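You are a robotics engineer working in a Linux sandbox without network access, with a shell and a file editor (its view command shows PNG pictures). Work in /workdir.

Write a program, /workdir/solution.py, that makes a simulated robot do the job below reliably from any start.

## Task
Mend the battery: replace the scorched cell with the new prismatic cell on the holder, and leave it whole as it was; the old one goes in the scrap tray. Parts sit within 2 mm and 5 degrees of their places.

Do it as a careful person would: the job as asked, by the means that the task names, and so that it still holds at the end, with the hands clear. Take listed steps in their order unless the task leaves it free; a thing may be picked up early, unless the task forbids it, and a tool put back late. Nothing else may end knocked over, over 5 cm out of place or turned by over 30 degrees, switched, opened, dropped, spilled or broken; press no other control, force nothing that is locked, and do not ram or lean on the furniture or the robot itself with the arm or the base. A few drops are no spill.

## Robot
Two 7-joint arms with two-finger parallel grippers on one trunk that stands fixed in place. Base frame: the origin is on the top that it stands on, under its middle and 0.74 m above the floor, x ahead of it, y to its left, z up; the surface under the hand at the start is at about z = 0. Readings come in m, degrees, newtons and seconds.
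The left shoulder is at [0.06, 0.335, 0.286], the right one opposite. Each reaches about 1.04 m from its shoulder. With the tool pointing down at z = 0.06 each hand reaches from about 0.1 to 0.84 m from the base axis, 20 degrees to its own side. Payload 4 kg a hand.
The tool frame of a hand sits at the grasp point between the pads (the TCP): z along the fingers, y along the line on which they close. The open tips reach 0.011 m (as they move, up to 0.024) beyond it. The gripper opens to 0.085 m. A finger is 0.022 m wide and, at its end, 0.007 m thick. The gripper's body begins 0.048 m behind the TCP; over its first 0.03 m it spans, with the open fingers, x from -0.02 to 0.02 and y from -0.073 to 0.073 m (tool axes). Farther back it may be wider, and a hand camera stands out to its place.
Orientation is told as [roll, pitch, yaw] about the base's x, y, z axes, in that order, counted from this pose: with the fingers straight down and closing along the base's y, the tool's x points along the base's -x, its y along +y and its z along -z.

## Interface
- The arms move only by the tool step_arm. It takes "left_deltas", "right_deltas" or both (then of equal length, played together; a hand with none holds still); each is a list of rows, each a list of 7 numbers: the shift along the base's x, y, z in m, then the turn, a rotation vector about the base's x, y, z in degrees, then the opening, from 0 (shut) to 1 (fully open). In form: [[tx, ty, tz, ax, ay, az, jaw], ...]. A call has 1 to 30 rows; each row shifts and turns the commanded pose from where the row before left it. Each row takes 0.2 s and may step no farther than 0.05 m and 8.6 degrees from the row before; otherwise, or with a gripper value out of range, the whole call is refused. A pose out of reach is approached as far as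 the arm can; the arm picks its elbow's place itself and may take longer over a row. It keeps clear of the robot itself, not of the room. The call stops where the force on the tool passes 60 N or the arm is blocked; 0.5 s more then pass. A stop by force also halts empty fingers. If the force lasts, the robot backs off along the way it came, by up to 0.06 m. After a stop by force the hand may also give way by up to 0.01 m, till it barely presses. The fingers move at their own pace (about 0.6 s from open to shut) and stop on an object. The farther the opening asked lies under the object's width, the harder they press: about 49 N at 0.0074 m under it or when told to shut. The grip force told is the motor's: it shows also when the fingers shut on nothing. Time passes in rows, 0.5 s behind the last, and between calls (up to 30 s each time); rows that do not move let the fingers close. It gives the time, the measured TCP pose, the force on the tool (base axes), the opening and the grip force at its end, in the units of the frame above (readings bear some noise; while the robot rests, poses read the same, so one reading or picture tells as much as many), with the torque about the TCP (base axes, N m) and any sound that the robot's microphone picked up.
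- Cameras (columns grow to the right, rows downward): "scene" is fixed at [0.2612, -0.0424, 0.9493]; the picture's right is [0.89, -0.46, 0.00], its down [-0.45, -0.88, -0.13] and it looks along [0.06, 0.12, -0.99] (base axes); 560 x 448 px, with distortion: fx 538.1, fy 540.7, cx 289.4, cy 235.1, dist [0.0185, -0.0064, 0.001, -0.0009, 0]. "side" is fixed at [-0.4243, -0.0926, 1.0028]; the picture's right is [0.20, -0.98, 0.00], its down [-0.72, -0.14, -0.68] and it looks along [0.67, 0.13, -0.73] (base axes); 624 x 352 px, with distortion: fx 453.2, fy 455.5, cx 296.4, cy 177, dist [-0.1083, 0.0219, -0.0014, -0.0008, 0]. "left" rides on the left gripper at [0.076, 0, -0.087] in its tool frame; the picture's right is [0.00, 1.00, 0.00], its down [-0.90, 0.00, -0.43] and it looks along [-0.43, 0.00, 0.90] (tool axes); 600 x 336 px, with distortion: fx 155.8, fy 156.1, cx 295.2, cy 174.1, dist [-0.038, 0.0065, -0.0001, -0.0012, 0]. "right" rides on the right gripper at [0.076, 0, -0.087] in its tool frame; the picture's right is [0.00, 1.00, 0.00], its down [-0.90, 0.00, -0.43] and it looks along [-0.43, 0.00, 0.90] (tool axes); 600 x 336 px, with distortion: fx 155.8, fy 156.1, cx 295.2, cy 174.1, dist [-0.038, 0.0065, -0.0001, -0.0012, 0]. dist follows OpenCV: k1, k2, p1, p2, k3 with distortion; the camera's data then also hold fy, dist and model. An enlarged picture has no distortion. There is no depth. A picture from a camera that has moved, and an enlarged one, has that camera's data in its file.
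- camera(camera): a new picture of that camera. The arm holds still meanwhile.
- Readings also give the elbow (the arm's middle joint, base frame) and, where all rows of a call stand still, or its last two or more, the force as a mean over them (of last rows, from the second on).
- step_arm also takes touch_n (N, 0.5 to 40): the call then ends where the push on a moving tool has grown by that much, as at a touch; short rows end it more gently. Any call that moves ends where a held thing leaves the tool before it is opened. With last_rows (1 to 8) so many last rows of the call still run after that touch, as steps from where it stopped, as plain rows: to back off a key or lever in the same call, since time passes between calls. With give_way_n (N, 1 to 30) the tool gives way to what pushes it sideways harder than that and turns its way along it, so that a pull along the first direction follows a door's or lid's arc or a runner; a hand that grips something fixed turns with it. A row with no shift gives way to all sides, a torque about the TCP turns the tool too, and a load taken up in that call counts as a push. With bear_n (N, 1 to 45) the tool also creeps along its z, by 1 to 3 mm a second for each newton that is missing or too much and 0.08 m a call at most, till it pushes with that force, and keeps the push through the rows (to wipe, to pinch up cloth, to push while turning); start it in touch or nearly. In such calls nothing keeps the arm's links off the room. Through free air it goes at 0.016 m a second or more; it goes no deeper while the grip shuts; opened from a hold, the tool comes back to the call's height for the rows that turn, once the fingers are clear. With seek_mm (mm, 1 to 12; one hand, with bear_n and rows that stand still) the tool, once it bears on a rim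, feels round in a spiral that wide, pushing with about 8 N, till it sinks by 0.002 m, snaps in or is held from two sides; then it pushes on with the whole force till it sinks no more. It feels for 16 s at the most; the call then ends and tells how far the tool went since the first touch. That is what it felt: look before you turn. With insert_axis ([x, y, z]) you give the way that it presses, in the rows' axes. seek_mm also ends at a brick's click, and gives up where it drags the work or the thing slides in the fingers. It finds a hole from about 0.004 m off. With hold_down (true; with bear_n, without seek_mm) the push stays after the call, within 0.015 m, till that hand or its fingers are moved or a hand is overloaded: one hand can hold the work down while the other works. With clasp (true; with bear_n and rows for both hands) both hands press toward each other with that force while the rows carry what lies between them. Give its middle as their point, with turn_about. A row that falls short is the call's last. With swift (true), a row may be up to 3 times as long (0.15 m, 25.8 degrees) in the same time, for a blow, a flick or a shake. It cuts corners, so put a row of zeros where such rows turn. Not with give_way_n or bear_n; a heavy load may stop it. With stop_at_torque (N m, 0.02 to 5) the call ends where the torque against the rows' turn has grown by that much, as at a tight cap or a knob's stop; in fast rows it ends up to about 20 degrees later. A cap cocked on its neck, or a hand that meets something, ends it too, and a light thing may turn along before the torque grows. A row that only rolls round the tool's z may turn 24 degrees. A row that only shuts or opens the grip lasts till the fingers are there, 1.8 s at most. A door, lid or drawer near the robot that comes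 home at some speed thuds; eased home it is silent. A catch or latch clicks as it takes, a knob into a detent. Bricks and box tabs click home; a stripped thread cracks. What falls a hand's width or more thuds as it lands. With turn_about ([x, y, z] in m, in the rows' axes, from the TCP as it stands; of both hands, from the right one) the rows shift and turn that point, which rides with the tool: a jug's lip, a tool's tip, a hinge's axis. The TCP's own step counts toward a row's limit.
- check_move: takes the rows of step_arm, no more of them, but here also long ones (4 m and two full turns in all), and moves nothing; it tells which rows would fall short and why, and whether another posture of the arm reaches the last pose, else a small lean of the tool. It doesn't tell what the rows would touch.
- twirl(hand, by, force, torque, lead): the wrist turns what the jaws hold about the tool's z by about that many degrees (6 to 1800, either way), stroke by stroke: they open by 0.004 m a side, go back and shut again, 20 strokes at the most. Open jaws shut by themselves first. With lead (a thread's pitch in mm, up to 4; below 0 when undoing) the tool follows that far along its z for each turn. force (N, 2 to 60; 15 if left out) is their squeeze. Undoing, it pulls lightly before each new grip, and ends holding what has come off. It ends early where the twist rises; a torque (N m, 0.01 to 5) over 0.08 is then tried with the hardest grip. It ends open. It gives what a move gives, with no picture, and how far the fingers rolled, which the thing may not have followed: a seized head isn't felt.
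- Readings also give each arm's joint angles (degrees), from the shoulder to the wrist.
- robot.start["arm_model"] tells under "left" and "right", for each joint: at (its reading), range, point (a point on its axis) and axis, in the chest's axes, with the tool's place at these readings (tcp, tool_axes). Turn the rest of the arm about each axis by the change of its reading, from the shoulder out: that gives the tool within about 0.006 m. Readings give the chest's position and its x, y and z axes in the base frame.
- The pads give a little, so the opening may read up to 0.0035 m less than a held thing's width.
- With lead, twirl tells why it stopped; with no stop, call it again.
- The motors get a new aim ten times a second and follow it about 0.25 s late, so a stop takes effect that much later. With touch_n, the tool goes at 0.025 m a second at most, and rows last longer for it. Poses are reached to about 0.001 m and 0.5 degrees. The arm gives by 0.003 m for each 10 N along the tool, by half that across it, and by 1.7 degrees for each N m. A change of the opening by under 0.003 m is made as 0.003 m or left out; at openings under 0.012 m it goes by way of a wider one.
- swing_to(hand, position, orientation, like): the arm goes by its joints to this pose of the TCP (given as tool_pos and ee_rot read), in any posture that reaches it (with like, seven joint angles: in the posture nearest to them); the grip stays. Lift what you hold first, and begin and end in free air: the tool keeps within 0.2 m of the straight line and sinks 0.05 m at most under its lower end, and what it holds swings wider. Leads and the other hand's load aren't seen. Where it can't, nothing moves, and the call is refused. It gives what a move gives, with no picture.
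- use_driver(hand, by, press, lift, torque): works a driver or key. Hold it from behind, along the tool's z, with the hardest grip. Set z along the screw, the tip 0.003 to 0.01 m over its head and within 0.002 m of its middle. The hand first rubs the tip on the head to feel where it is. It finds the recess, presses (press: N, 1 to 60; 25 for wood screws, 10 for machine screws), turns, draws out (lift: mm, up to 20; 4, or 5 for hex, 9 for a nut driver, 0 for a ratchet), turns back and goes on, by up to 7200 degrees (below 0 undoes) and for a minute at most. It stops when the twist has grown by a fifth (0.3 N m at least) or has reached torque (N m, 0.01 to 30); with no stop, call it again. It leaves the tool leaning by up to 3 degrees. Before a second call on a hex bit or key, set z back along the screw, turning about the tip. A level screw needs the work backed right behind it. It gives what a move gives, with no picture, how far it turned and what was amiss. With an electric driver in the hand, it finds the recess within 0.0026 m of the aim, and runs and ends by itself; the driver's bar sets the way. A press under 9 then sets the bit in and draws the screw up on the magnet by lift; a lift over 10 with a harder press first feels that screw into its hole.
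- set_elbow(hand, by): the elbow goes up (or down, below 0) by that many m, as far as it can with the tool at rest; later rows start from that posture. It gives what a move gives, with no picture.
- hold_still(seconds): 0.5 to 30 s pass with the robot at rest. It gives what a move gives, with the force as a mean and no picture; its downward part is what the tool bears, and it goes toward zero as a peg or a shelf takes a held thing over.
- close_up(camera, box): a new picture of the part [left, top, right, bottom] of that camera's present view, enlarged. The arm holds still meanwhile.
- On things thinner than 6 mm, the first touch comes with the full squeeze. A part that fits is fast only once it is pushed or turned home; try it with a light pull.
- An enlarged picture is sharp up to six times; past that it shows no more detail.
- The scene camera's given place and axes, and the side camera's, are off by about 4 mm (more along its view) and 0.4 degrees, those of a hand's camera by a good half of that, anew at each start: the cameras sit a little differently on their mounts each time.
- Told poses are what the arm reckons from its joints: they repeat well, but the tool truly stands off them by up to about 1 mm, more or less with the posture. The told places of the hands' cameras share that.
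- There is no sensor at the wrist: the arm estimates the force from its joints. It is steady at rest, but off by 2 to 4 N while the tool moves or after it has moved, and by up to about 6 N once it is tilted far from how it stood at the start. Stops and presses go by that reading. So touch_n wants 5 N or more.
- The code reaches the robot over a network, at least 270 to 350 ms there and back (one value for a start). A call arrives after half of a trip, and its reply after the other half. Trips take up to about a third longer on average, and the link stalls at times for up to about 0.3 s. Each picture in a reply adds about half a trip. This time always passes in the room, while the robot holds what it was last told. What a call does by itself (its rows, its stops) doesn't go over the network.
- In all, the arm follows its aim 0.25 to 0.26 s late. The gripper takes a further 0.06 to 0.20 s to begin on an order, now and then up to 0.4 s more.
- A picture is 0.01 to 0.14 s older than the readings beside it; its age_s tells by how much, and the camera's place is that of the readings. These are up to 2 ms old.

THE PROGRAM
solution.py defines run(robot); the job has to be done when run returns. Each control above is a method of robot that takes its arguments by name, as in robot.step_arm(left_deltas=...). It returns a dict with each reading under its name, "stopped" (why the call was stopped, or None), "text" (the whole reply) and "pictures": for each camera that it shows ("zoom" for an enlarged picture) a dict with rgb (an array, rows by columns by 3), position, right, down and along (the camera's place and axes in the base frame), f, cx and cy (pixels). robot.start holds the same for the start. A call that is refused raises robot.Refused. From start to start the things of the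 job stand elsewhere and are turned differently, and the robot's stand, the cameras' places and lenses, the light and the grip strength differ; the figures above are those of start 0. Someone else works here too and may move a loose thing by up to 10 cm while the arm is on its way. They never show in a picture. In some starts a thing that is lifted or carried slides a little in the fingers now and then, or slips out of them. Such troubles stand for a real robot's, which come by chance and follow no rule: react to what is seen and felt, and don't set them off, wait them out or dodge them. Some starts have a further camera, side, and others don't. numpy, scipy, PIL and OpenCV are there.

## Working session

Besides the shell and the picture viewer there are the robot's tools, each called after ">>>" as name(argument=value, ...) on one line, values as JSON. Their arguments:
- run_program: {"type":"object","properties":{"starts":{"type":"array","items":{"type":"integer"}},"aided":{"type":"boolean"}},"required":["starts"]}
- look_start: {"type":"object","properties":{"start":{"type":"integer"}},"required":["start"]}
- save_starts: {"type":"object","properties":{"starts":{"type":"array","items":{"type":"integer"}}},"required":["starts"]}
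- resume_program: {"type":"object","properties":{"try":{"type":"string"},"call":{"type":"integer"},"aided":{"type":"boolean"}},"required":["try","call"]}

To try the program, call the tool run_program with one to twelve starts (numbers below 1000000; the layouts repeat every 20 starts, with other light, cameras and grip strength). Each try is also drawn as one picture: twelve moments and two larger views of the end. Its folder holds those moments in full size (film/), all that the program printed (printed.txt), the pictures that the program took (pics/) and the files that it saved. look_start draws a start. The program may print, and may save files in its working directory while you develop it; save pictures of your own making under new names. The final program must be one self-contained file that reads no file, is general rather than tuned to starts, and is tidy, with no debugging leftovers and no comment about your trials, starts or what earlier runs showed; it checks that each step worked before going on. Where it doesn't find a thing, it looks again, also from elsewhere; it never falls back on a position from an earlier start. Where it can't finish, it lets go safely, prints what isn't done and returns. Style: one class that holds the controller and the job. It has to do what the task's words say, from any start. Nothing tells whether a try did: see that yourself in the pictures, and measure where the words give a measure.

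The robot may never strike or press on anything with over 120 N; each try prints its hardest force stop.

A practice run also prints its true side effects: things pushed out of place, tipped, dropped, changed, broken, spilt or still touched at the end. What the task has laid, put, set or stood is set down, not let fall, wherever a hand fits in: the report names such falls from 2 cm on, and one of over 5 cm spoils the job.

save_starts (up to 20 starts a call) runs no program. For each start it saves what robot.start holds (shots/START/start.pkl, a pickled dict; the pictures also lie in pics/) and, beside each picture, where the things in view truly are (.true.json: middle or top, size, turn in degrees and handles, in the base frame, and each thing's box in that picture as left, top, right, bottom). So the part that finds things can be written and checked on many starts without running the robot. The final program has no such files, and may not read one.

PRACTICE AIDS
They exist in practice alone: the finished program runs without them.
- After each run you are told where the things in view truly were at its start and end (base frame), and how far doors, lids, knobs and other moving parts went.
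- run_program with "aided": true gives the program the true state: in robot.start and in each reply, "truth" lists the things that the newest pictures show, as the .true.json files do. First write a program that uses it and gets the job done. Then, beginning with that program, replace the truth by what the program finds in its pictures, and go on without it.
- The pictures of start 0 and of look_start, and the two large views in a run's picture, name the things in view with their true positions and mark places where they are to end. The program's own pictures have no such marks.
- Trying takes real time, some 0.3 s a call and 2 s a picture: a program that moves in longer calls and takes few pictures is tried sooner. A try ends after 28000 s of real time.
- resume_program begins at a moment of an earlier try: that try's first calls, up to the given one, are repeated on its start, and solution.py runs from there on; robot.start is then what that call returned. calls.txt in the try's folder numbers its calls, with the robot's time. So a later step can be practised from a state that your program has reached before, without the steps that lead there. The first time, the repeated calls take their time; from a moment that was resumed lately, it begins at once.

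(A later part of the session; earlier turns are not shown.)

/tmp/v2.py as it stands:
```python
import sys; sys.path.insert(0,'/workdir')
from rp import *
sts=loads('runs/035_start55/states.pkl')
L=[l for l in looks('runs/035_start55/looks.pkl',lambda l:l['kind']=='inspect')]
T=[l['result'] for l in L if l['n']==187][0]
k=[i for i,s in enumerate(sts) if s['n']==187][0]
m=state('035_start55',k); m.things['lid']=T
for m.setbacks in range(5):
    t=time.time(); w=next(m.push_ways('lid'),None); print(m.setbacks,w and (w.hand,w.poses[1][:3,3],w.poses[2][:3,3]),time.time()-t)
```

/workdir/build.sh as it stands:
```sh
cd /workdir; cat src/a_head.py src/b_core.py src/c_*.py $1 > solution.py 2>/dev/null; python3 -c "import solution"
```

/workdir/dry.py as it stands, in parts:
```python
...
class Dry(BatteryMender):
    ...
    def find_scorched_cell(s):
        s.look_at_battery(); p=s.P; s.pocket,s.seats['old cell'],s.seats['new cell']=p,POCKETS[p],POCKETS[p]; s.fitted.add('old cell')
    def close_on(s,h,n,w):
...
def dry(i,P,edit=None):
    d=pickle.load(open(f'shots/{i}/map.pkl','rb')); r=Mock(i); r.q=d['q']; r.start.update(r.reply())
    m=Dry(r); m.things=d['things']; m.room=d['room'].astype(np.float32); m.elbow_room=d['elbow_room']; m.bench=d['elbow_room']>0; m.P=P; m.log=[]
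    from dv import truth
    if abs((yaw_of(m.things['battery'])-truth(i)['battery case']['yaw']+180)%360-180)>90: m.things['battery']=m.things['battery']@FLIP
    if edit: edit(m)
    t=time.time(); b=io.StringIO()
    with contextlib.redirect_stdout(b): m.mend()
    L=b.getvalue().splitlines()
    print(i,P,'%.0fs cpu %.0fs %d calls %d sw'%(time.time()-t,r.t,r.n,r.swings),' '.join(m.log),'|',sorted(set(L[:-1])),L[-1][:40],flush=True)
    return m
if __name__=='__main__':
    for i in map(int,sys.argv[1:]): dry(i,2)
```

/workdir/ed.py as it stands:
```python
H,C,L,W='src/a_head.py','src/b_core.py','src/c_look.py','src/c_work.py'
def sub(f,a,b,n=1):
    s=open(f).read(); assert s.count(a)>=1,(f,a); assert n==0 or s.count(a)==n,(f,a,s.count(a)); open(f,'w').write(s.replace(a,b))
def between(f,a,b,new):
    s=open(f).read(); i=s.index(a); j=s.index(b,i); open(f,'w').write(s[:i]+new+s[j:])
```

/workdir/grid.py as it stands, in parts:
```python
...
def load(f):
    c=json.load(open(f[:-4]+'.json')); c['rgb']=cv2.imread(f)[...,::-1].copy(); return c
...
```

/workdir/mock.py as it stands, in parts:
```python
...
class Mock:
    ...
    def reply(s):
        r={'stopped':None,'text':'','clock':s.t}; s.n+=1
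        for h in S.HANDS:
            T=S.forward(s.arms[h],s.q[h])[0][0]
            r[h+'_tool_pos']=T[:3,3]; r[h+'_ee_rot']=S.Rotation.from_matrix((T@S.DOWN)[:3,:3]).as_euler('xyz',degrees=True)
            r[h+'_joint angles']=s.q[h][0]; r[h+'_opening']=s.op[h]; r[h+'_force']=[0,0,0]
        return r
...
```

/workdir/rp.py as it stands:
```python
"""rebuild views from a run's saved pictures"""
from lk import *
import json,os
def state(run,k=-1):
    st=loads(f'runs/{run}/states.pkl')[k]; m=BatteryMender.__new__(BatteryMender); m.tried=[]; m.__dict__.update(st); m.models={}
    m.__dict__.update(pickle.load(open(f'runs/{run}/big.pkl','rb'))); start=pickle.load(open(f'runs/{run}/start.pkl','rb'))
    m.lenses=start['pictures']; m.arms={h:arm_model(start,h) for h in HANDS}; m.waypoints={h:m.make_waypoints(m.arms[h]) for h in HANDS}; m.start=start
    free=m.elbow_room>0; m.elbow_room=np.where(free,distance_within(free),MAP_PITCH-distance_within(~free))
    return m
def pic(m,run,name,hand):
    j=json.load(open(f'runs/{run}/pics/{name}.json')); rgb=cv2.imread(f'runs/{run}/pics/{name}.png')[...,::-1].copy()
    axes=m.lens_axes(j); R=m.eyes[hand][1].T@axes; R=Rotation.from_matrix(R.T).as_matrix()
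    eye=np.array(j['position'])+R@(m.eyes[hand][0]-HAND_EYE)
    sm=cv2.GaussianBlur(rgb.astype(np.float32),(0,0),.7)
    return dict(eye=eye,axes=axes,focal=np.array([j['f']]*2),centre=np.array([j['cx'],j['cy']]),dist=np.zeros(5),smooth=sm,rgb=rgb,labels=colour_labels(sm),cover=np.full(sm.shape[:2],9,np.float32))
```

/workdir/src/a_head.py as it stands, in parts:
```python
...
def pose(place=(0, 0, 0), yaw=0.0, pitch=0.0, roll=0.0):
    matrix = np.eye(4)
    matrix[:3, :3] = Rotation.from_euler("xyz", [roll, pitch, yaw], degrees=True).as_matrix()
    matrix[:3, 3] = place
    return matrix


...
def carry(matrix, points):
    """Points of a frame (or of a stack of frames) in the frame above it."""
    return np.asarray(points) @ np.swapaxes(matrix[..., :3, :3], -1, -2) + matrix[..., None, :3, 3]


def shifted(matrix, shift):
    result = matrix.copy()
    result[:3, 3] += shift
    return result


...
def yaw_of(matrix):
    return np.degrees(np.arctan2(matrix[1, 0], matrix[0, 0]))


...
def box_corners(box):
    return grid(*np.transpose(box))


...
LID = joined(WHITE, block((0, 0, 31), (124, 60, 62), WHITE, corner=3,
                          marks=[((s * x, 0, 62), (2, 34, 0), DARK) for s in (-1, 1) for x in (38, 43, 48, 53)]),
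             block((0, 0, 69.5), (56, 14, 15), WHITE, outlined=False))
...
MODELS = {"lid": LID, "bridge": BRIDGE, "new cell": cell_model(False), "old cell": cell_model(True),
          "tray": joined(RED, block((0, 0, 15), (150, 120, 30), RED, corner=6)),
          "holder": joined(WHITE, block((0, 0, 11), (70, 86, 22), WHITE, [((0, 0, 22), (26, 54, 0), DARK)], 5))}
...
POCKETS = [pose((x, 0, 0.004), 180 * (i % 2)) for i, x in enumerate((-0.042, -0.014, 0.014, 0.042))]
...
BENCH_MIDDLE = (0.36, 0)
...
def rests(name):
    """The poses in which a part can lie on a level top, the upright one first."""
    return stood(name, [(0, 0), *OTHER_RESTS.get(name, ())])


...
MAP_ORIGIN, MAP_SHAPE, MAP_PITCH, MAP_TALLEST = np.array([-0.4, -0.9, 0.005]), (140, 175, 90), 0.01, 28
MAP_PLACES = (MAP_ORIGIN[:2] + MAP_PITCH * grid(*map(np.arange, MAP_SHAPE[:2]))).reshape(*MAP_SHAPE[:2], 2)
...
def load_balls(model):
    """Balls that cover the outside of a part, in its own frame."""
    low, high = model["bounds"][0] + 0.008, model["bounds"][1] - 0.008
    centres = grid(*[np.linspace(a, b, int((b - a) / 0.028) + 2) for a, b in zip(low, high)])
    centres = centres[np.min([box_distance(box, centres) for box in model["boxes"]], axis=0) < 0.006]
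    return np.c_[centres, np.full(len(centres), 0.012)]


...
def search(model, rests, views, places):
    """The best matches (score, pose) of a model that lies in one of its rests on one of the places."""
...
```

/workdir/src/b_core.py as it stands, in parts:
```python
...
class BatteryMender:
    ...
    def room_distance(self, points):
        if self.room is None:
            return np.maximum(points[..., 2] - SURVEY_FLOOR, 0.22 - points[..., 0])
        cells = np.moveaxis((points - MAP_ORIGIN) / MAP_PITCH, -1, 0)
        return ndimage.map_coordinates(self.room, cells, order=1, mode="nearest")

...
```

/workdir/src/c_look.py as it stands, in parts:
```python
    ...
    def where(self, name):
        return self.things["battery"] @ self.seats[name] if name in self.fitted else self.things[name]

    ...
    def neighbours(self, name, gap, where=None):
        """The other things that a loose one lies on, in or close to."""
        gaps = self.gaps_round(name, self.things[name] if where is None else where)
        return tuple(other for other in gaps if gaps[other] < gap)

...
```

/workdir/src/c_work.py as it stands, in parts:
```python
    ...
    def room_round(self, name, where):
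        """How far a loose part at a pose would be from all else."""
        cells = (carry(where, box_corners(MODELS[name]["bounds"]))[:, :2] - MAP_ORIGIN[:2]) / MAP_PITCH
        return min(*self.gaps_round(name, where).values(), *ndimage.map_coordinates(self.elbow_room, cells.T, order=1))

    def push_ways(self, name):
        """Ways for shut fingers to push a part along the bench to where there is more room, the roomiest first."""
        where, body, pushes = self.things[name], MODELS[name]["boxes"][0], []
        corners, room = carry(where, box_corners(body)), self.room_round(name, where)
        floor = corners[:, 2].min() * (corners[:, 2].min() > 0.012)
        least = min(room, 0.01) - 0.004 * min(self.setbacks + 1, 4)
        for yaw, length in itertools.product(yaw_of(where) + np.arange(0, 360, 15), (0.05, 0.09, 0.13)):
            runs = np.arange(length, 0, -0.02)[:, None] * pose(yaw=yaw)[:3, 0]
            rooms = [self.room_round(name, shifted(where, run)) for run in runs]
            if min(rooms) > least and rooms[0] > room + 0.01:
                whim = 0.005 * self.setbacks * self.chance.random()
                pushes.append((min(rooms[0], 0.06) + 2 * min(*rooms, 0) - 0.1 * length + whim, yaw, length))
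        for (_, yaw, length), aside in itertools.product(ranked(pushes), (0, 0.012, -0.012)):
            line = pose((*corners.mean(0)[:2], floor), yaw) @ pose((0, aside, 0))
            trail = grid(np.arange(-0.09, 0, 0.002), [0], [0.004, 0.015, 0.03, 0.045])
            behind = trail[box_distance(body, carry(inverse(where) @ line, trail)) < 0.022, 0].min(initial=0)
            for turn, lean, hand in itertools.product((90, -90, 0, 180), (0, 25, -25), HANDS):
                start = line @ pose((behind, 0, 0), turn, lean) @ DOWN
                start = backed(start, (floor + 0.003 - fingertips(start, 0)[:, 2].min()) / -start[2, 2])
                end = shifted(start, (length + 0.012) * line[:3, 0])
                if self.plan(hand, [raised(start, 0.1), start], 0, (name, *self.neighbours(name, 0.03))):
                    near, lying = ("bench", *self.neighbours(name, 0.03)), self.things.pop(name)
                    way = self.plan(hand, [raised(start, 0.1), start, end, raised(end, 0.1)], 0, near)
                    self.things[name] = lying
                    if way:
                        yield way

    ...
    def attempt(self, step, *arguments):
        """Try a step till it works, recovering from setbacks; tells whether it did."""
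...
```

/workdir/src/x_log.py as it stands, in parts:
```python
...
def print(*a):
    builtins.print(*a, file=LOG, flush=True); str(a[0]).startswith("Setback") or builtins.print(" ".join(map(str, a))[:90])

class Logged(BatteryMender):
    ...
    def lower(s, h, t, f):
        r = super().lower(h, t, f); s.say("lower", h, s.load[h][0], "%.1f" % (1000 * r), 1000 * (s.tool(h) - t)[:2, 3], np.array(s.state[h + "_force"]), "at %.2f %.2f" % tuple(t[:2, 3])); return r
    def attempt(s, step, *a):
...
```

```bash
cd /workdir && cat >> /tmp/v2.py <<'E'
name='lid'; where=T
for yaw in yaw_of(T)+np.array([165,180,195,-15,0,15]):
    print(round(yaw),np.array([1000*m.room_round(name,shifted(where,r*pose(yaw=yaw)[:3,0])) for r in np.arange(.01,.14,.02)]).round())
g=m.gaps_to_things
def spy(c,r,near,n):
    out=g(c,r,near,n); i=np.unravel_index(out.argmin(),out.shape); print('  gap %.3f'%out.min(),c[i],i,out.shape,'room %.3f'%(m.room_distance(c[i][None])[0]-r[i[1]] if r.ndim==1 else 0),near); return out
m.gaps_to_things=spy; m.setbacks=3
import io,contextlib
b=io.StringIO()
with contextlib.redirect_stdout(b): next(m.push_ways('lid'),None)
L=b.getvalue().splitlines(); print(len(L)); print('\n'.join(L[:50]))
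h=((m.room<0)*np.arange(1,91)).max(2)
print('y',MAP_PLACES[0,85:110,1])
for x in range(66,90): print('%.2f'%MAP_PLACES[x,0,0],' '.join('%2d'%v for v in h[x,85:110]))
print(carry(T,box_corners(LID['boxes'][0])))
E
python3 /tmp/v2.py
```

```text
0 None 0.10088396072387695
1 None 0.08787870407104492
2 None 0.34040093421936035
3 None 0.43810534477233887
4 None 0.4409670829772949
48 [  8.  -0. -14. -13.  -4.   6.  13.]
63 [ 7.  5. -6. -3. 15. 24. 33.]
78 [ 5. -3. -0.  3.  3.  3.  5.]
-132 [  7.  -1.   3.   3.  14.   6. -10.]
-117 [  9.   6.   1.  -8.   4.   2. -14.]
-102 [ 11.  11.  -4. -21. -17.  -6.  -4.]
180
  gap -0.013 [0.37 0.   0.21] (np.int64(4), np.int64(25)) (7, 37) room -0.013 ('lid', 'tray')
  gap -0.013 [0.37 0.   0.21] (np.int64(4), np.int64(25)) (7, 37) room -0.013 ('lid', 'tray')
  gap -0.005 [0.29 0.03 0.05] (np.int64(6), np.int64(20)) (7, 37) room 0.066 ('lid', 'tray')
  gap -0.005 [0.29 0.03 0.05] (np.int64(6), np.int64(20)) (7, 37) room 0.066 ('lid', 'tray')
  gap -0.039 [ 0.39 -0.04  0.24] (np.int64(5), np.int64(29)) (7, 37) room -0.039 ('lid', 'tray')
  gap -0.039 [ 0.39 -0.04  0.24] (np.int64(5), np.int64(29)) (7, 37) room -0.039 ('lid', 'tray')
  gap -0.013 [0.32 0.04 0.08] (np.int64(6), np.int64(8)) (7, 37) room 0.047 ('lid', 'tray')
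  gap -0.013 [0.32 0.04 0.08] (np.int64(6), np.int64(8)) (7, 37) room 0.047 ('lid', 'tray')
  gap -0.039 [ 0.39 -0.04  0.24] (np.int64(5), np.int64(29)) (7, 37) room -0.039 ('lid', 'tray')
  gap -0.039 [ 0.39 -0.04  0.24] (np.int64(5), np.int64(29)) (7, 37) room -0.039 ('lid', 'tray')
  gap -0.005 [0.29 0.03 0.05] (np.int64(6), np.int64(7)) (7, 37) room 0.066 ('lid', 'tray')
  gap -0.005 [0.29 0.03 0.05] (np.int64(6), np.int64(7)) (7, 37) room 0.066 ('lid', 'tray')
  gap 0.007 [0.29 0.01 0.08] (np.int64(6), np.int64(10)) (7, 37) room 0.075 ('lid', 'tray')
  gap 0.007 [0.29 0.01 0.08] (np.int64(6), np.int64(10)) (7, 56) room 0.000 ('lid', 'tray')
  gap 0.007 [0.29 0.01 0.08] (np.int64(6), np.int64(10)) (7, 56) room 0.000 ('lid', 'tray')
  gap 0.007 [0.29 0.01 0.08] (np.int64(6), np.int64(10)) (7, 56) room 0.000 ('lid', 'tray')
  gap -0.012 [0.4  0.07 0.1 ] (np.int64(12), np.int64(22)) (21, 37) room -0.012 ('bench', 'tray')
  gap 0.007 [0.29 0.01 0.08] (np.int64(6), np.int64(10)) (7, 37) room 0.075 ('lid', 'tray')
  gap 0.007 [0.29 0.01 0.08] (np.int64(6), np.int64(10)) (7, 56) room 0.000 ('lid', 'tray')
  gap 0.007 [0.29 0.01 0.08] (np.int64(6), np.int64(10)) (7, 56) room 0.000 ('lid', 'tray')
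  gap 0.007 [0.29 0.01 0.08] (np.int64(6), np.int64(10)) (7, 56) room 0.000 ('lid', 'tray')
  gap -0.012 [0.4  0.07 0.1 ] (np.int64(12), np.int64(22)) (21, 37) room -0.012 ('bench', 'tray')
  gap -0.015 [0.31 0.04 0.08] (np.int64(6), np.int64(10)) (7, 37) room 0.052 ('lid', 'tray')
  gap -0.015 [0.31 0.04 0.08] (np.int64(6), np.int64(10)) (7, 37) room 0.052 ('lid', 'tray')
  gap -0.024 [ 0.24 -0.11  0.09] (np.int64(6), np.int64(33)) (7, 37) room 0.147 ('lid', 'tray')
  gap -0.024 [ 0.24 -0.11  0.09] (np.int64(6), np.int64(33)) (7, 37) room 0.147 ('lid', 'tray')
  gap 0.005 [0.36 0.05 0.2 ] (np.int64(5), np.int64(12)) (7, 37) room 0.005 ('lid', 'tray')
  gap 0.005 [0.36 0.05 0.2 ] (np.int64(5), np.int64(12)) (7, 56) room 0.000 ('lid', 'tray')
  gap 0.005 [0.36 0.05 0.2 ] (np.int64(5), np.int64(12)) (7, 56) room 0.000 ('lid', 'tray')
  gap 0.005 [0.36 0.05 0.2 ] (np.int64(5), np.int64(12)) (7, 56) room 0.000 ('lid', 'tray')
  gap -0.012 [0.4  0.07 0.1 ] (np.int64(12), np.int64(9)) (21, 37) room -0.012 ('bench', 'tray')
  gap 0.005 [0.36 0.05 0.2 ] (np.int64(5), np.int64(12)) (7, 37) room 0.005 ('lid', 'tray')
  gap 0.005 [0.36 0.05 0.2 ] (np.int64(5), np.int64(12)) (7, 56) room 0.000 ('lid', 'tray')
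  gap 0.005 [0.36 0.05 0.2 ] (np.int64(5), np.int64(12)) (7, 56) room 0.000 ('lid', 'tray')
  gap 0.005 [0.36 0.05 0.2 ] (np.int64(5), np.int64(12)) (7, 56) room 0.000 ('lid', 'tray')
  gap -0.012 [0.4  0.07 0.1 ] (np.int64(12), np.int64(9)) (21, 37) room -0.012 ('bench', 'tray')
  gap -0.010 [ 0.26 -0.08  0.1 ] (np.int64(6), np.int64(31)) (7, 37) room 0.133 ('lid', 'tray')
  gap -0.010 [ 0.26 -0.08  0.1 ] (np.int64(6), np.int64(31)) (7, 37) room 0.133 ('lid', 'tray')
  gap -0.015 [0.31 0.04 0.08] (np.int64(6), np.int64(23)) (7, 37) room 0.052 ('lid', 'tray')
  gap -0.015 [0.31 0.04 0.08] (np.int64(6), np.int64(23)) (7, 37) room 0.052 ('lid', 'tray')
  gap -0.010 [0.31 0.05 0.08] (np.int64(6), np.int64(21)) (7, 37) room 0.055 ('lid', 'tray')
  gap -0.010 [0.31 0.05 0.08] (np.int64(6), np.int64(21)) (7, 37) room 0.055 ('lid', 'tray')
  gap -0.004 [0.28 0.03 0.05] (np.int64(6), np.int64(20)) (7, 37) room 0.074 ('lid', 'tray')
  gap -0.004 [0.28 0.03 0.05] (np.int64(6), np.int64(20)) (7, 37) room 0.074 ('lid', 'tray')
  gap -0.033 [ 0.4  -0.04  0.26] (np.int64(6), np.int64(30)) (7, 37) room -0.033 ('lid', 'tray')
  gap -0.033 [ 0.4  -0.04  0.26] (np.int64(6), np.int64(30)) (7, 37) room -0.033 ('lid', 'tray')
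  gap -0.010 [0.31 0.05 0.08] (np.int64(6), np.int64(8)) (7, 37) room 0.055 ('lid', 'tray')
  gap -0.010 [0.31 0.05 0.08] (np.int64(6), np.int64(8)) (7, 37) room 0.055 ('lid', 'tray')
  gap -0.033 [ 0.4  -0.04  0.26] (np.int64(6), np.int64(30)) (7, 37) room -0.033 ('lid', 'tray')
  gap -0.033 [ 0.4  -0.04  0.26] (np.int64(6), np.int64(30)) (7, 37) room -0.033 ('lid', 'tray')
y [-0.05 -0.04 -0.03 -0.02 -0.01  0.    0.01  0.02  0.03  0.04  0.05  0.06  0.07  0.08  0.09  0.1   0.11  0.12  0.13  0.14  0.15  0.16  0.17  0.18  0.19]
0.26  0  0  0  0  0  0  0  0  0  0  0  0  0  0  0  0  0  0  0  0  0  0  0  0  0
0.27  0  0  0  0  0  0  0  0  0  0  0  0  0  0  0  0  0  0  0  0  0  0  0  0  0
0.28  0  0  0  0  0  0  0  0  0  0  0  0  0  0  0  0  0  0  0  0  0  0  0  0  0
0.29  0  0  0  0  0  0  0  0  0  0  0  0  0  0  0  0  0  0  0  0  0  0  0  0  0
0.30  0  0  0  0  0  0  0  0  0  0  0  0  0  0  0  0  0  0  0  0  0  0  0  0  0
0.31  0  0  0  0  0  0  0  0  0  0  0  0  0  0  0  0  0  0  0  0  0  0  0  0  0
0.32  0  0  0  0  0  0  0  0  0  0  0  0  0  0  0  0  0  0  0  0  0  0  0  0  0
0.33  0  0  0  0  0  0  0  0  0  0  0  0  0  0  0  0  0  0  0  0  0  0  0  0  0
0.34  0  0  0  0  0  0  0  0  0  0  0  0  0  0  0  0  0  0  0  0  0  0  0  0  0
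0.35  0  0  0  0  0  0  0  0  0  0  0  0  0  0  0  0  0  0  0  0  0  0  0  0  0
0.36  0  0  0  0  0  0  0  0  0  0  1  2  0  0  0  0  0  0  0  0  0  0  0  0  0
0.37  0  0  0  0  0  0  1  2  2  3  3  4  3  0  0  0  0  0  0  0  0  0  0  0  0
0.38  0  0  0  1  2 21 21 21 21  5  5  6  5  0  0  0  0  0  0  0  0  0  0  0  0
0.39  2  2 21 21 23 23 23 23 23 20  7  8  7  0  0  0  0  0  0  0  0  0  0  0  0
0.40  4 24  5 25 25 25 25 24 23 22  9 10 10  0  0  0  0  0  0  0  0  0  0  0  0
0.41 25 26 26 26 26 26 25 24 23 10 11 11 11 10  0  0  0  0  0  0  0  0  0  0  0
0.42  7 26 27 27 27 26 11 24 12 12 13 13 13 13  0  0  0  0  0  0  0  0  0  0  0
0.43  9 10 10 27 27 12 13 13 14 14 15 15 15 15  0  0  0  0  0  0  0  0  0  0  0
0.44 11 12 12 13 13 14 14 15 15 16 17 17 17 28 16  0  0  0  0  0  0  0  0  0  0
0.45 13 13 14 15 15 16 16 17 17 18 19 19 19 18 18  0  0  0  0  0  0  0  0  0  0
0.46 15 16 16 16 17 18 18 19 19 20 20 21 20 20 20  0  0  0  0  0  0  0  0  0  0
0.47 17 17 18 19 19 19 20 21 21 22 23 23 22 22 22  9  0  0  0  0  0  0  0  0  0
0.48 19 19 20 21 21 22 22 22 23 24 24 25 24 24 24 27  0  0  0  0  0  0  0  0  0
0.49 21 21 22 22 23 24 24 25 25 26 26 26 26 28 28 28  0  0  0  0  0  0  0  0  0
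[[ 0.41  0.12  0.05]
 [ 0.37  0.13 -0.  ]
 [ 0.36  0.14  0.09]
 [ 0.33  0.15  0.04]
 [ 0.35  0.    0.05]
 [ 0.32  0.02 -0.  ]
 [ 0.31  0.03  0.08]
 [ 0.27  0.04  0.03]]
```

```bash
cd /workdir && cat > /tmp/e4.py <<'E'
import sys; sys.path.insert(0,'/workdir')
from ed import *
sub(W,'''        least = min(room, 0.01) - 0.004 * min(self.setbacks + 1, 4)
''','''        slack = 0.004 * min(self.setbacks, 3)
''')
sub(W,'''            if min(rooms) > least and rooms[0] > room + 0.01:
''','''            if min(rooms) + slack > min(room, 0.01) - 0.004 and rooms[0] + slack > min(room + 0.01, 0.05):
''')
sub(W,'''(0.05, 0.09, 0.13)):''','''(0.03, 0.06, 0.09, 0.13)):''')
E
python3 /tmp/e4.py && sh build.sh && python3 /tmp/v2.py 2>&1 | head -5
cat > drytight.py <<'E'
"""plan-only test: a part lies fallen close to something; can it be brought to its goal?"""
from dry import *
def trial(i,name,k,seed):
    rng=np.random.default_rng(seed)
    d=pickle.load(open(f'shots/{i}/map.pkl','rb')); r=Mock(i); r.q=d['q']; r.start.update(r.reply())
    m=Dry(r); m.things=d['things']; m.room=d['room'].astype(np.float32); m.elbow_room=d['elbow_room']; m.bench=d['elbow_room']>0; m.log=[]
    m.pocket=2; m.seats['old cell']=m.seats['new cell']=POCKETS[2]; m.things.pop('new cell')
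    m.fitted={'old cell':set(),'new cell':set(),'bridge':{'new cell'},'lid':{'new cell','bridge'}}[name]
    rest=rests(name)[k]
    while True:
        p=(m.things['battery'][:2,3]+BENCH_MIDDLE)/2+rng.normal(0,.13,2); T=pose((*p,0),rng.uniform(0,360))@rest
        P=carry(T,np.vstack([load_balls(MODELS[name])[:,:3]]))
        c=np.rint((P[:,:2]-MAP_ORIGIN[:2])/MAP_PITCH).astype(int)
        if (c<0).any() or (c>=MAP_SHAPE[:2]).any() or m.elbow_room[c[:,0],c[:,1]].min()<.005: continue
        m.things[name]=T
        if not m.neighbours(name,0.002) and m.room_round(name,T)<.012: break
    t=time.time(); b=io.StringIO()
    with contextlib.redirect_stdout(b): ok=m.attempt(m.scrap_old_cell) if name=='old cell' else m.attempt(m.fit,name)
    print('OK  ' if ok else 'FAIL',i,name,k,seed,'at %.2f %.2f'%tuple(p),m.neighbours(name,.03) if name in m.things else '','%.0fs cpu'%(time.time()-t),' '.join(m.log),'|',sorted(set(b.getvalue().splitlines())),flush=True)
    return m
if __name__=='__main__':
    S.ATTEMPTS=8
    name,k=sys.argv[1],int(sys.argv[2])
    for seed in range(int(sys.argv[3]),int(sys.argv[4])): trial(seed%20,name,k,seed)
E
export OMP_NUM_THREADS=1; (timeout 550 python3 drytight.py lid 6 0 20 > /tmp/a.out 2>&1 &); timeout 550 python3 drytight.py lid 3 20 40 > /tmp/b.out 2>&1; cut -c1-230 /tmp/a.out /tmp/b.out
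```

```text
0 None 0.11214494705200195
1 None 0.34158825874328613
2 ('right', array([0.36, 0.16, 0.03]), array([0.35, 0.12, 0.03])) 0.5653824806213379
3 ('right', array([0.36, 0.16, 0.03]), array([0.35, 0.12, 0.03])) 0.14691710472106934
4 ('right', array([0.32, 0.17, 0.03]), array([0.32, 0.13, 0.03])) 0.6706705093383789
OK   0 lid 6 0 at 0.19 0.05  28s cpu lid:l41 set(0.23,0.14) lid:l50 set(0.22,0.03) lid:r0 fit | []
OK   1 lid 6 1 at 0.37 0.21  41s cpu lid:l41 set(0.29,0.01) lid:l50 set(0.30,-0.05) lid:r0 fit | []
OK   2 lid 6 2 at 0.31 -0.10  39s cpu lid:l59 set(0.22,0.05) lid:r20 set(0.39,0.25) lid:l0 fit | []
OK   3 lid 6 3 at 0.41 -0.11  37s cpu lid:r59 set(0.38,-0.13) lid:r50 set(0.38,-0.25) lid:l0 fit | []
OK   0 lid 3 20 at 0.31 0.15  8s cpu lid:r0 set(0.17,0.05) lid:r35 set(0.32,0.27) lid:l0 fit | []
OK   1 lid 3 21 at 0.34 -0.03  7s cpu lid:r0 set(0.25,0.01) lid:r45 set(0.28,0.01) lid:r0 fit | []
OK   2 lid 3 22 at 0.64 0.12  4s cpu lid:l0 set(0.39,0.24) lid:l45 set(0.40,0.27) lid:l0 fit | []
OK   3 lid 3 23 at 0.39 -0.05  9s cpu lid:r0 set(0.33,-0.18) lid:r45 set(0.37,-0.13) lid:l0 fit | []
OK   4 lid 3 24 at 0.36 -0.09  17s cpu pushed(0.33,-0.07) pushed(0.33,-0.07) pushed(0.28,-0.12) lid:l20 set(0.28,0.18) lid:r35 set(0.36,0.29) lid:l30 fit | ['Setback: no hand could get at the lid where it lay']
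OK   5 lid 3 25 at 0.37 -0.11  2s cpu lid:r45 set(0.28,-0.03) lid:l0 fit | []
OK   6 lid 3 26 at 0.46 -0.16  3s cpu lid:l55 set(0.35,-0.27) lid:l0 fit | []
OK   7 lid 3 27 at 0.46 -0.18  6s cpu lid:r0 set(0.26,0.08) lid:l45 set(0.35,-0.28) lid:r0 fit | []
OK   8 lid 3 28 at 0.43 0.13  3s cpu lid:l35 set(0.49,0.05) lid:l0 fit | []
OK   9 lid 3 29 at 0.42 0.05  2s cpu lid:l45 set(0.46,0.08) lid:r0 fit | []
OK   10 lid 3 30 at 0.39 -0.19  6s cpu lid:r0 set(0.37,-0.34) lid:l45 set(0.47,-0.25) lid:r0 fit | []
OK   11 lid 3 31 at 0.27 0.18  13s cpu lid:l0 set(0.38,-0.27) lid:r45 set(0.39,-0.33) lid:r0 fit | []
OK   12 lid 3 32 at 0.20 -0.23  8s cpu lid:l0 set(0.30,-0.28) lid:r35 set(0.44,-0.30) lid:r0 fit | []
OK   13 lid 3 33 at 0.18 0.01  3s cpu lid:r35 set(0.53,0.13) lid:l0 fit | []
OK   14 lid 3 34 at 0.35 -0.14  8s cpu lid:r0 set(0.28,-0.05) lid:r35 set(0.30,-0.10) lid:r0 fit | []
OK   15 lid 3 35 at 0.40 0.12  15s cpu lid:r0 set(0.43,0.27) lid:r45 set(0.41,0.19) lid:l0 fit | []
OK   16 lid 3 36 at 0.19 0.00  14s cpu lid:r0 set(0.40,-0.34) lid:l45 set(0.52,0.27) lid:l0 fit | []
OK   17 lid 3 37 at 0.34 -0.08  8s cpu lid:l20 set(0.31,0.30) lid:l45 set(0.35,-0.24) lid:l0 fit | []
OK   18 lid 3 38 at 0.30 -0.28  8s cpu lid:r20 set(0.30,-0.09) lid:r45 set(0.35,0.29) lid:l0 fit | []
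OK   19 lid 3 39 at 0.24 0.30  4s cpu lid:r45 set(0.31,-0.18) lid:l0 fit | []
```

```bash
cd /workdir && export OMP_NUM_THREADS=1; (for s in 4 5 6 7 8 9 10 11 12 13 14 15 16 17 18 19; do timeout 400 python3 drytight.py lid 6 $s $((s+1)) || echo TIMEOUT $s; done > /tmp/a.out 2>&1 &) ; (for a in "bridge 0" "bridge 1" "bridge 3"; do for s in 0 1 2 3 4 5 6 7 8 9; do timeout 300 python3 drytight.py $a $((s+40)) $((s+41)) || echo TIMEOUT $a $s; done; done > /tmp/b.out 2>&1 &); sleep 575; cut -c1-230 /tmp/a.out /tmp/b.out
```

```text
OK   4 lid 6 4 at 0.35 0.04  68s cpu lid:r59 set(0.33,0.18) lid:l50 set(0.35,0.23) lid:l0 fit | []
OK   5 lid 6 5 at 0.19 -0.06  60s cpu lid:r59 set(0.33,-0.07) lid:r50 set(0.30,-0.13) lid:l0 fit | []
OK   6 lid 6 6 at 0.54 -0.20  52s cpu lid:l59 set(0.30,0.17) lid:l35 set(0.32,0.21) lid:l0 fit | []
OK   7 lid 6 7 at 0.26 -0.11  53s cpu lid:r59 set(0.25,0.07) lid:r50 set(0.22,0.12) lid:r0 fit | []
OK   8 lid 6 8 at 0.52 0.00  63s cpu lid:r59 set(0.43,0.08) lid:l20 set(0.49,0.09) lid:l0 fit | []
OK   9 lid 6 9 at 0.18 0.07  58s cpu lid:r48 set(0.43,0.08) lid:r20 set(0.58,0.14) lid:l0 fit | []
OK   10 lid 6 10 at 0.21 -0.01  50s cpu lid:l41 set(0.37,-0.27) lid:r20 set(0.62,-0.07) lid:r0 fit | []
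OK   11 lid 6 11 at 0.24 -0.25  32s cpu lid:l59 set(0.32,-0.29) lid:r50 set(0.29,0.21) lid:r0 fit | []
FAIL 12 lid 6 12 at 0.46 -0.02  27s cpu pushed(0.47,-0.01) pushed(0.47,-0.01) pushed(0.47,-0.01) pushed(0.44,0.02) pushed(0.44,0.02) pushed(0.44,0.02) pushed(0.44,0.02) | ['Setback: no hand could get at the lid where it lay']
OK   13 lid 6 13 at 0.41 -0.04  33s cpu pushed(0.52,0.04) lid:l59 set(0.51,0.10) lid:l35 set(0.46,0.26) lid:l0 fit | ['Setback: no hand could get at the lid where it lay']
OK   14 lid 6 14 at 0.36 0.07  32s cpu lid:l59 set(0.27,-0.12) lid:l35 set(0.26,-0.05) lid:r0 fit | []
OK   0 bridge 0 40 at 0.57 0.08  1s cpu bridge:l0 fit | []
OK   1 bridge 0 41 at 0.40 -0.11  2s cpu pushed(0.33,-0.14) bridge:l0 fit | ['Setback: no hand could get at the bridge where it lay']
OK   2 bridge 0 42 at 0.39 -0.13  4s cpu pushed(0.35,-0.13) bridge:r0 fit | ['Setback: no hand could get at the bridge where it lay']
OK   3 bridge 0 43 at 0.32 0.00  2s cpu bridge:l0 fit | []
OK   4 bridge 0 44 at 0.26 -0.16  1s cpu bridge:l0 fit | []
OK   5 bridge 0 45 at 0.33 0.02  1s cpu bridge:l0 fit | []
OK   6 bridge 0 46 at 0.42 0.00  1s cpu bridge:l0 fit | []
OK   7 bridge 0 47 at 0.23 0.07  1s cpu bridge:r0 fit | []
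OK   8 bridge 0 48 at 0.41 0.01  1s cpu bridge:l0 fit | []
OK   9 bridge 0 49 at 0.22 -0.24  1s cpu bridge:l0 fit | []
OK   0 bridge 1 40 at 0.29 -0.06  5s cpu pushed(0.23,0.07) bridge:r0 set(0.25,0.16) bridge:r15 fit | ['Setback: no hand could get at the bridge where it lay']
OK   1 bridge 1 41 at 0.40 -0.11  7s cpu pushed(0.34,-0.20) bridge:r15 set(0.30,-0.05) bridge:l15 fit | ['Setback: no hand could get at the bridge where it lay']
OK   2 bridge 1 42 at 0.39 -0.13  6s cpu pushed(0.35,-0.13) bridge:r0 set(0.20,-0.03) bridge:r0 fit | ['Setback: no hand could get at the bridge where it lay']
OK   3 bridge 1 43 at 0.27 -0.06  3s cpu bridge:l0 set(0.40,-0.17) bridge:l0 fit | []
OK   4 bridge 1 44 at 0.26 -0.16  4s cpu bridge:l0 set(0.31,0.21) bridge:l0 fit | []
OK   5 bridge 1 45 at 0.33 0.02  2s cpu bridge:l0 set(0.30,-0.05) bridge:l0 fit | []
OK   6 bridge 1 46 at 0.42 0.00  14s cpu pushed(0.43,0.00) pushed(0.43,0.00) pushed(0.44,-0.04) pushed(0.51,-0.12) bridge:r0 set(0.34,-0.26) bridge:r15 fit | ['Setback: no hand could get at the bridge where it lay']
OK   7 bridge 1 47 at 0.29 -0.04  3s cpu bridge:l0 set(0.20,0.07) bridge:r0 fit | []
FAIL 8 bridge 1 48 at 0.33 -0.11  43s cpu pushed(0.33,-0.11) pushed(0.33,-0.11) pushed(0.33,-0.11) pushed(0.33,-0.11) pushed(0.33,-0.11) pushed(0.33,-0.11) pushed(0.33,-0.11) | ['Setback: no hand could get at the bridge where it l
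OK   9 bridge 1 49 at 0.22 -0.24  3s cpu bridge:l0 set(0.47,0.08) bridge:l0 fit | []
FAIL 0 bridge 3 40 at 0.57 0.08  45s cpu pushed(0.66,0.13) pushed(0.70,0.14) pushed(0.68,0.17) pushed(0.72,0.19) pushed(0.71,0.15) pushed(0.74,0.09) pushed(0.70,0.07) | ['Setback: no hand could get at the bridge where it lay']
OK   1 bridge 3 41 at 0.40 -0.11  23s cpu pushed(0.33,-0.14) bridge:l62 set(0.30,0.09) bridge:r0 fit | ['Setback: no hand could get at the bridge where it lay']
OK   2 bridge 3 42 at 0.39 -0.13  14s cpu pushed(0.25,-0.12) bridge:r62 set(0.47,0.00) bridge:l0 fit | ['Setback: no hand could get at the bridge where it lay']
FAIL 3 bridge 3 43 at 0.32 0.00  75s cpu pushed(0.36,-0.05) pushed(0.32,-0.04) pushed(0.36,-0.04) pushed(0.35,-0.08) pushed(0.35,-0.04) pushed(0.31,-0.04) pushed(0.35,-0.04) | ['Setback: no hand could get at the bridge where it la
OK   4 bridge 3 44 at 0.26 -0.16  16s cpu pushed(0.30,-0.17) pushed(0.30,-0.17) pushed(0.30,-0.17) pushed(0.36,-0.04) bridge:l62 set(0.32,0.23) bridge:r0 fit | ['Setback: no hand could get at the bridge where it lay']
OK   5 bridge 3 45 at 0.33 0.02  7s cpu bridge:l62 set(0.33,-0.21) bridge:l0 fit | []
FAIL 6 bridge 3 46 at 0.42 0.00  30s cpu pushed(0.36,0.03) pushed(0.36,0.03) pushed(0.36,0.03) pushed(0.36,0.03) pushed(0.36,0.03) pushed(0.36,0.03) pushed(0.36,0.03) | ['Setback: no hand could get at the bridge where it lay']
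FAIL 7 bridge 3 47 at 0.23 0.07  64s cpu pushed(0.19,0.13) pushed(0.19,0.17) pushed(0.19,0.13) pushed(0.16,0.16) pushed(0.20,0.15) pushed(0.16,0.16) pushed(0.20,0.14) | ['Setback: no hand could get at the bridge where it lay']
OK   8 bridge 3 48 at 0.41 0.01  6s cpu bridge:r62 set(0.44,0.16) bridge:l0 fit | []
OK   9 bridge 3 49 at 0.22 -0.24  16s cpu pushed(0.32,-0.24) pushed(0.30,-0.20) bridge:l62 set(0.44,0.09) bridge:l0 fit | ['Setback: no hand could get at the bridge where it lay']
```

```bash
cd /workdir && cat /tmp/a.out | tail -5 | cut -c1-200; grep -h "find_again" runs/*/log.txt | python3 -c "
import sys,re,collections
c=collections.Counter(); last=None
for l in sys.stdin:
    m=re.search(r'find_again (lid|bridge|new cell|old cell) \(array\(\[([^\]]*)\]\), (\d+)',l)
    if m:
        p=[round(float(x)/15) for x in m[2].split(',')[:2]]
        if (m[1],p)!=last: c[m[1],round(int(m[3])/12)*12]+=1
        last=(m[1],p)
for k in sorted(c): print(k,c[k])"
```

```text
OK   11 lid 6 11 at 0.24 -0.25  32s cpu lid:l59 set(0.32,-0.29) lid:r50 set(0.29,0.21) lid:r0 fit | []
FAIL 12 lid 6 12 at 0.46 -0.02  27s cpu pushed(0.47,-0.01) pushed(0.47,-0.01) pushed(0.47,-0.01) pushed(0.44,0.02) pushed(0.44,0.02) pushed(0.44,0.02) pushed(0.44,0.02) | ['Setback: no hand could get 
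OK   13 lid 6 13 at 0.41 -0.04  33s cpu pushed(0.52,0.04) lid:l59 set(0.51,0.10) lid:l35 set(0.46,0.26) lid:l0 fit | ['Setback: no hand could get at the lid where it lay']
OK   14 lid 6 14 at 0.36 0.07  32s cpu lid:l59 set(0.27,-0.12) lid:l35 set(0.26,-0.05) lid:r0 fit | []
OK   15 lid 6 15 at 0.23 -0.00  43s cpu lid:r59 set(0.39,0.17) lid:l35 set(0.34,0.36) lid:l0 fit | []
('bridge', 0) 10
('bridge', 12) 1
('bridge', 144) 3
('lid', 0) 15
('lid', 96) 22
('lid', 144) 3
('new cell', 60) 1
('new cell', 84) 2
('new cell', 96) 5
('new cell', 180) 1
('old cell', 0) 1
('old cell', 96) 1
```

```bash
cd /workdir && pkill -f drytight; sleep 1; pkill -f drytight; cat > /tmp/e5.py <<'E'
import sys; sys.path.insert(0,'/workdir')
from ed import *
sub(W,'''            if min(rooms) + slack > min(room, 0.01) - 0.004 and rooms[0] + slack > min(room + 0.01, 0.05):
                whim = 0.005 * self.setbacks * self.chance.random()
                pushes.append((min(rooms[0], 0.06) + 2 * min(*rooms, 0) - 0.1 * length + whim, yaw, length))''',
'''            if min(rooms) + slack > min(room, 0.01) - 0.004 and rooms[0] + slack > min(room + 0.01, 0.05):
                travel = length + np.linalg.norm((where[:3, 3] + runs[0])[:2] - BENCH_MIDDLE)
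                whim = 0.005 * self.setbacks * self.chance.random()
                pushes.append((min(rooms[0], 0.06) + 2 * min(*rooms, 0) - 0.1 * travel + whim, yaw, length))''')
E
python3 /tmp/e5.py; ps aux | grep -c "drytight"; for p in $(pgrep -f "for s in"); do kill $p; done; pkill -f drytight; sh build.sh "src/x_log.py src/x_drop.py"; ps aux --sort=-%cpu | head -4 | cut -c1-150; df -h /workdir | tail -1
```

```text
3
USER       PID %CPU %MEM    VSZ   RSS TTY      STAT START   TIME COMMAND
root      9345  0.2  0.0      0     0 ?        I    03:15   0:10 [kdamond.0]
/dev/vda        252G  4.2G   77G   6% /
```

```bash
ps -u $(id -u) -o pid,ppid,etime,args | cut -c1-140
```

```text
  PID  PPID     ELAPSED COMMAND
  449   447    18:58:19 bash /dev/fd/3
10064     1       10:14 bash /dev/fd/3
10204 10064       00:09 timeout 400 python3 drytight.py lid 6 19 20
10228   449       00:00 bash /dev/fd/3
10229 10228       00:00 bash /dev/fd/3
10231 10229       00:00 ps -u 1000 -o pid,ppid,etime,args
10232 10229       00:00 cut -c1-140
```

```bash
kill 10064 10204 10206; sleep 1; ps -u $(id -u) -o pid,ppid,etime,args | cut -c1-100
```

```text
  PID  PPID     ELAPSED COMMAND
  449   447    18:58:32 bash /dev/fd/3
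10064     1       10:27 [bash] <defunct>
10204     1       00:22 [timeout] <defunct>
10245   449       00:01 bash /dev/fd/3
10246 10245       00:01 bash /dev/fd/3
10249 10246       00:00 ps -u 1000 -o pid,ppid,etime,args
10250 10246       00:00 cut -c1-100
```

>>> run_program(starts=[1,2,6,10,12,15], aided=true)

```text
start 1: the program ran to its end; ended at 1395 s after 672 calls; force stops 0; side effects: none; picture: runs/036_start1/film.png
truly, at the start (base frame, m): battery case middle [0.471, -0.115, 0.031], turned -95.0 degrees; prismatic cell middle [0.32, -0.177, 0.044], turned 48.0 degrees; battery case lid middle [0.471, -0.115, 0.087], turned -95.0 degrees; scrap tray top [0.45, 0.07, 0.004], turned -90.0 degrees; scrap tray middle [0.45, 0.07, 0.015], turned -90.0 degrees; leaflet middle [0.673, -0.205, 0.133], turned -98.0 degrees; holder middle [0.43, -0.42, 0.011], turned -90.0 degrees
truly, at the end (base frame, m): battery case middle [0.474, -0.116, 0.031], turned -94.0 degrees; prismatic cell middle [0.477, -0.074, 0.048], turned -94.0 degrees; prismatic cell middle [0.475, -0.102, 0.048], turned 86.0 degrees; prismatic cell middle [0.474, -0.13, 0.048], turned -94.0 degrees; prismatic cell middle [0.472, -0.158, 0.048], turned 86.0 degrees; contact bridge middle [0.474, -0.116, 0.095], turned -94.0 degrees; battery case lid middle [0.474, -0.116, 0.087], turned -94.0 degrees; scorched cell middle [0.449, 0.068, 0.048], turned 90.0 degrees; scrap tray top [0.45, 0.07, 0.004], turned -90.0 degrees; holder middle [0.43, -0.42, 0.011], turned -90.0 degrees; copper shunt middle [0.065, -0.66, 0.01], turned -93.0 degrees; scrap tray middle [0.45, 0.07, 0.015], turned -90.0 degrees
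The battery is mended.

start 2: the program ran to its end; ended at 667 s after 340 calls; force stops 0; side effects: none; picture: runs/036_start2/film.png
truly, at the start (base frame, m): battery case middle [0.348, 0.0, 0.031], turned -91.0 degrees; prismatic cell middle [0.247, -0.091, 0.044], turned -164.0 degrees; battery case lid middle [0.348, 0.0, 0.087], turned -91.0 degrees; scrap tray top [0.509, 0.156, 0.004], turned -135.0 degrees; leaflet middle [0.53, -0.213, 0.133], turned -145.0 degrees; scrap tray middle [0.509, 0.156, 0.015], turned -135.0 degrees; holder middle [0.148, -0.177, 0.011], turned -135.0 degrees
truly, at the end (base frame, m): battery case middle [0.35, -0.003, 0.031], turned -91.0 degrees; prismatic cell middle [0.35, 0.039, 0.048], turned -91.0 degrees; prismatic cell middle [0.35, 0.011, 0.048], turned 89.0 degrees; prismatic cell middle [0.349, -0.017, 0.048], turned -91.0 degrees; prismatic cell middle [0.349, -0.045, 0.048], turned 89.0 degrees; contact bridge middle [0.35, -0.003, 0.095], turned -91.0 degrees; battery case lid middle [0.35, -0.003, 0.087], turned -91.0 degrees; scorched cell middle [0.513, 0.157, 0.048], turned -91.0 degrees; scrap tray top [0.51, 0.156, 0.004], turned -135.0 degrees; scrap tray middle [0.51, 0.156, 0.015], turned -135.0 degrees; seal bin middle [0.163, -0.629, 0.025], turned -135.0 degrees; leaflet middle [0.53, -0.213, 0.133], turned -145.0 degrees
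The battery is mended.

start 6: the program ran to its end; ended at 750 s after 372 calls; force stops 0; side effects: none; picture: runs/036_start6/film.png
truly, at the start (base frame, m): battery case middle [0.352, -0.082, 0.031], turned -7.0 degrees; prismatic cell middle [0.464, -0.177, 0.044], turned 70.0 degrees; battery case lid middle [0.352, -0.082, 0.087], turned -7.0 degrees; scrap tray top [0.198, 0.085, 0.004], turned -45.0 degrees; holder middle [0.53, -0.276, 0.011], turned -45.0 degrees; leaflet middle [0.587, 0.018, 0.133], turned -48.0 degrees; scrap tray middle [0.198, 0.085, 0.015], turned -45.0 degrees
truly, at the end (base frame, m): battery case middle [0.355, -0.083, 0.031], turned -6.0 degrees; prismatic cell middle [0.313, -0.078, 0.048], turned -6.0 degrees; prismatic cell middle [0.341, -0.081, 0.048], turned 174.0 degrees; prismatic cell middle [0.37, -0.084, 0.048], turned -6.0 degrees; prismatic cell middle [0.397, -0.087, 0.048], turned 174.0 degrees; contact bridge middle [0.355, -0.083, 0.095], turned -6.0 degrees; battery case lid middle [0.355, -0.083, 0.087], turned -6.0 degrees; scorched cell middle [0.191, 0.079, 0.048], turned 136.0 degrees; scrap tray top [0.191, 0.079, 0.004], turned -44.0 degrees; holder middle [0.53, -0.276, 0.011], turned -45.0 degrees
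The battery is mended.

start 10: the program ran to its end; ended at 590 s after 307 calls; force stops 0; side effects: none; picture: runs/036_start10/film.png
truly, at the start (base frame, m): battery case middle [0.365, -0.1, 0.031], turned 24.0 degrees; prismatic cell middle [0.637, 0.092, 0.044], turned -158.0 degrees; battery case lid middle [0.365, -0.1, 0.087], turned 24.0 degrees; scrap tray top [0.337, 0.088, 0.004], turned -16.0 degrees; leaflet middle [0.404, 0.333, 0.133], turned -14.0 degrees; scrap tray middle [0.337, 0.088, 0.015], turned -16.0 degrees; holder middle [0.588, 0.051, 0.011], turned 1.0 degrees
truly, at the end (base frame, m): battery case middle [0.363, -0.1, 0.031], turned 25.0 degrees; prismatic cell middle [0.376, -0.095, 0.048], turned 24.0 degrees; battery case lid middle [0.363, -0.1, 0.087], turned 25.0 degrees; scorched cell middle [0.338, 0.089, 0.048], turned -149.0 degrees; scrap tray top [0.337, 0.088, 0.004], turned -16.0 degrees; leaflet middle [0.404, 0.333, 0.133], turned -14.0 degrees; scrap tray middle [0.337, 0.088, 0.015], turned -16.0 degrees; holder middle [0.588, 0.051, 0.011], turned 1.0 degrees
The battery is mended.

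start 12: the program ran to its end; ended at 866 s after 437 calls; force stops 0; side effects: none; picture: runs/036_start12/film.png
truly, at the start (base frame, m): battery case middle [0.347, -0.019, 0.031], turned -86.0 degrees; prismatic cell middle [0.246, -0.112, 0.044], turned 140.0 degrees; battery case lid middle [0.347, -0.019, 0.087], turned -86.0 degrees; scrap tray top [0.161, 0.052, 0.004], turned -32.0 degrees; leaflet middle [0.556, 0.081, 0.133], turned -42.0 degrees; holder middle [0.46, -0.134, 0.011], turned -45.0 degrees; scrap tray middle [0.161, 0.052, 0.015], turned -32.0 degrees
truly, at the end (base frame, m): battery case middle [0.356, -0.016, 0.031], turned -77.0 degrees; prismatic cell middle [0.346, 0.025, 0.048], turned -78.0 degrees; prismatic cell middle [0.353, -0.003, 0.048], turned 103.0 degrees; prismatic cell middle [0.359, -0.03, 0.048], turned -77.0 degrees; prismatic cell middle [0.366, -0.057, 0.048], turned 103.0 degrees; contact bridge middle [0.356, -0.016, 0.095], turned -76.0 degrees; battery case lid middle [0.356, -0.016, 0.087], turned -77.0 degrees; scorched cell middle [0.158, 0.054, 0.048], turned 56.0 degrees; scrap tray top [0.161, 0.052, 0.004], turned -32.0 degrees; holder middle [0.46, -0.134, 0.011], turned -45.0 degrees; copper shunt middle [0.371, -0.562, 0.01], turned -48.0 degrees; leaflet middle [0.556, 0.081, 0.133], turned -42.0 degrees
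The battery is mended.

start 15: the program ran to its end; ended at 1630 s after 632 calls; force stops 0; side effects: none; picture: runs/036_start15/film.png
truly, at the start (base frame, m): battery case middle [0.242, -0.14, 0.031], turned -76.0 degrees; prismatic cell middle [0.141, -0.09, 0.044], turned -102.0 degrees; battery case lid middle [0.242, -0.14, 0.087], turned -76.0 degrees; scrap tray top [0.25, 0.17, 0.004], turned -90.0 degrees; seal bin middle [0.56, -0.63, 0.025], turned -90.0 degrees; leaflet middle [0.508, -0.111, 0.133], turned -74.0 degrees; holder middle [0.23, -0.32, 0.011], turned -90.0 degrees
truly, at the end (base frame, m): 
Not done: put the bridge back; put the lid back
```

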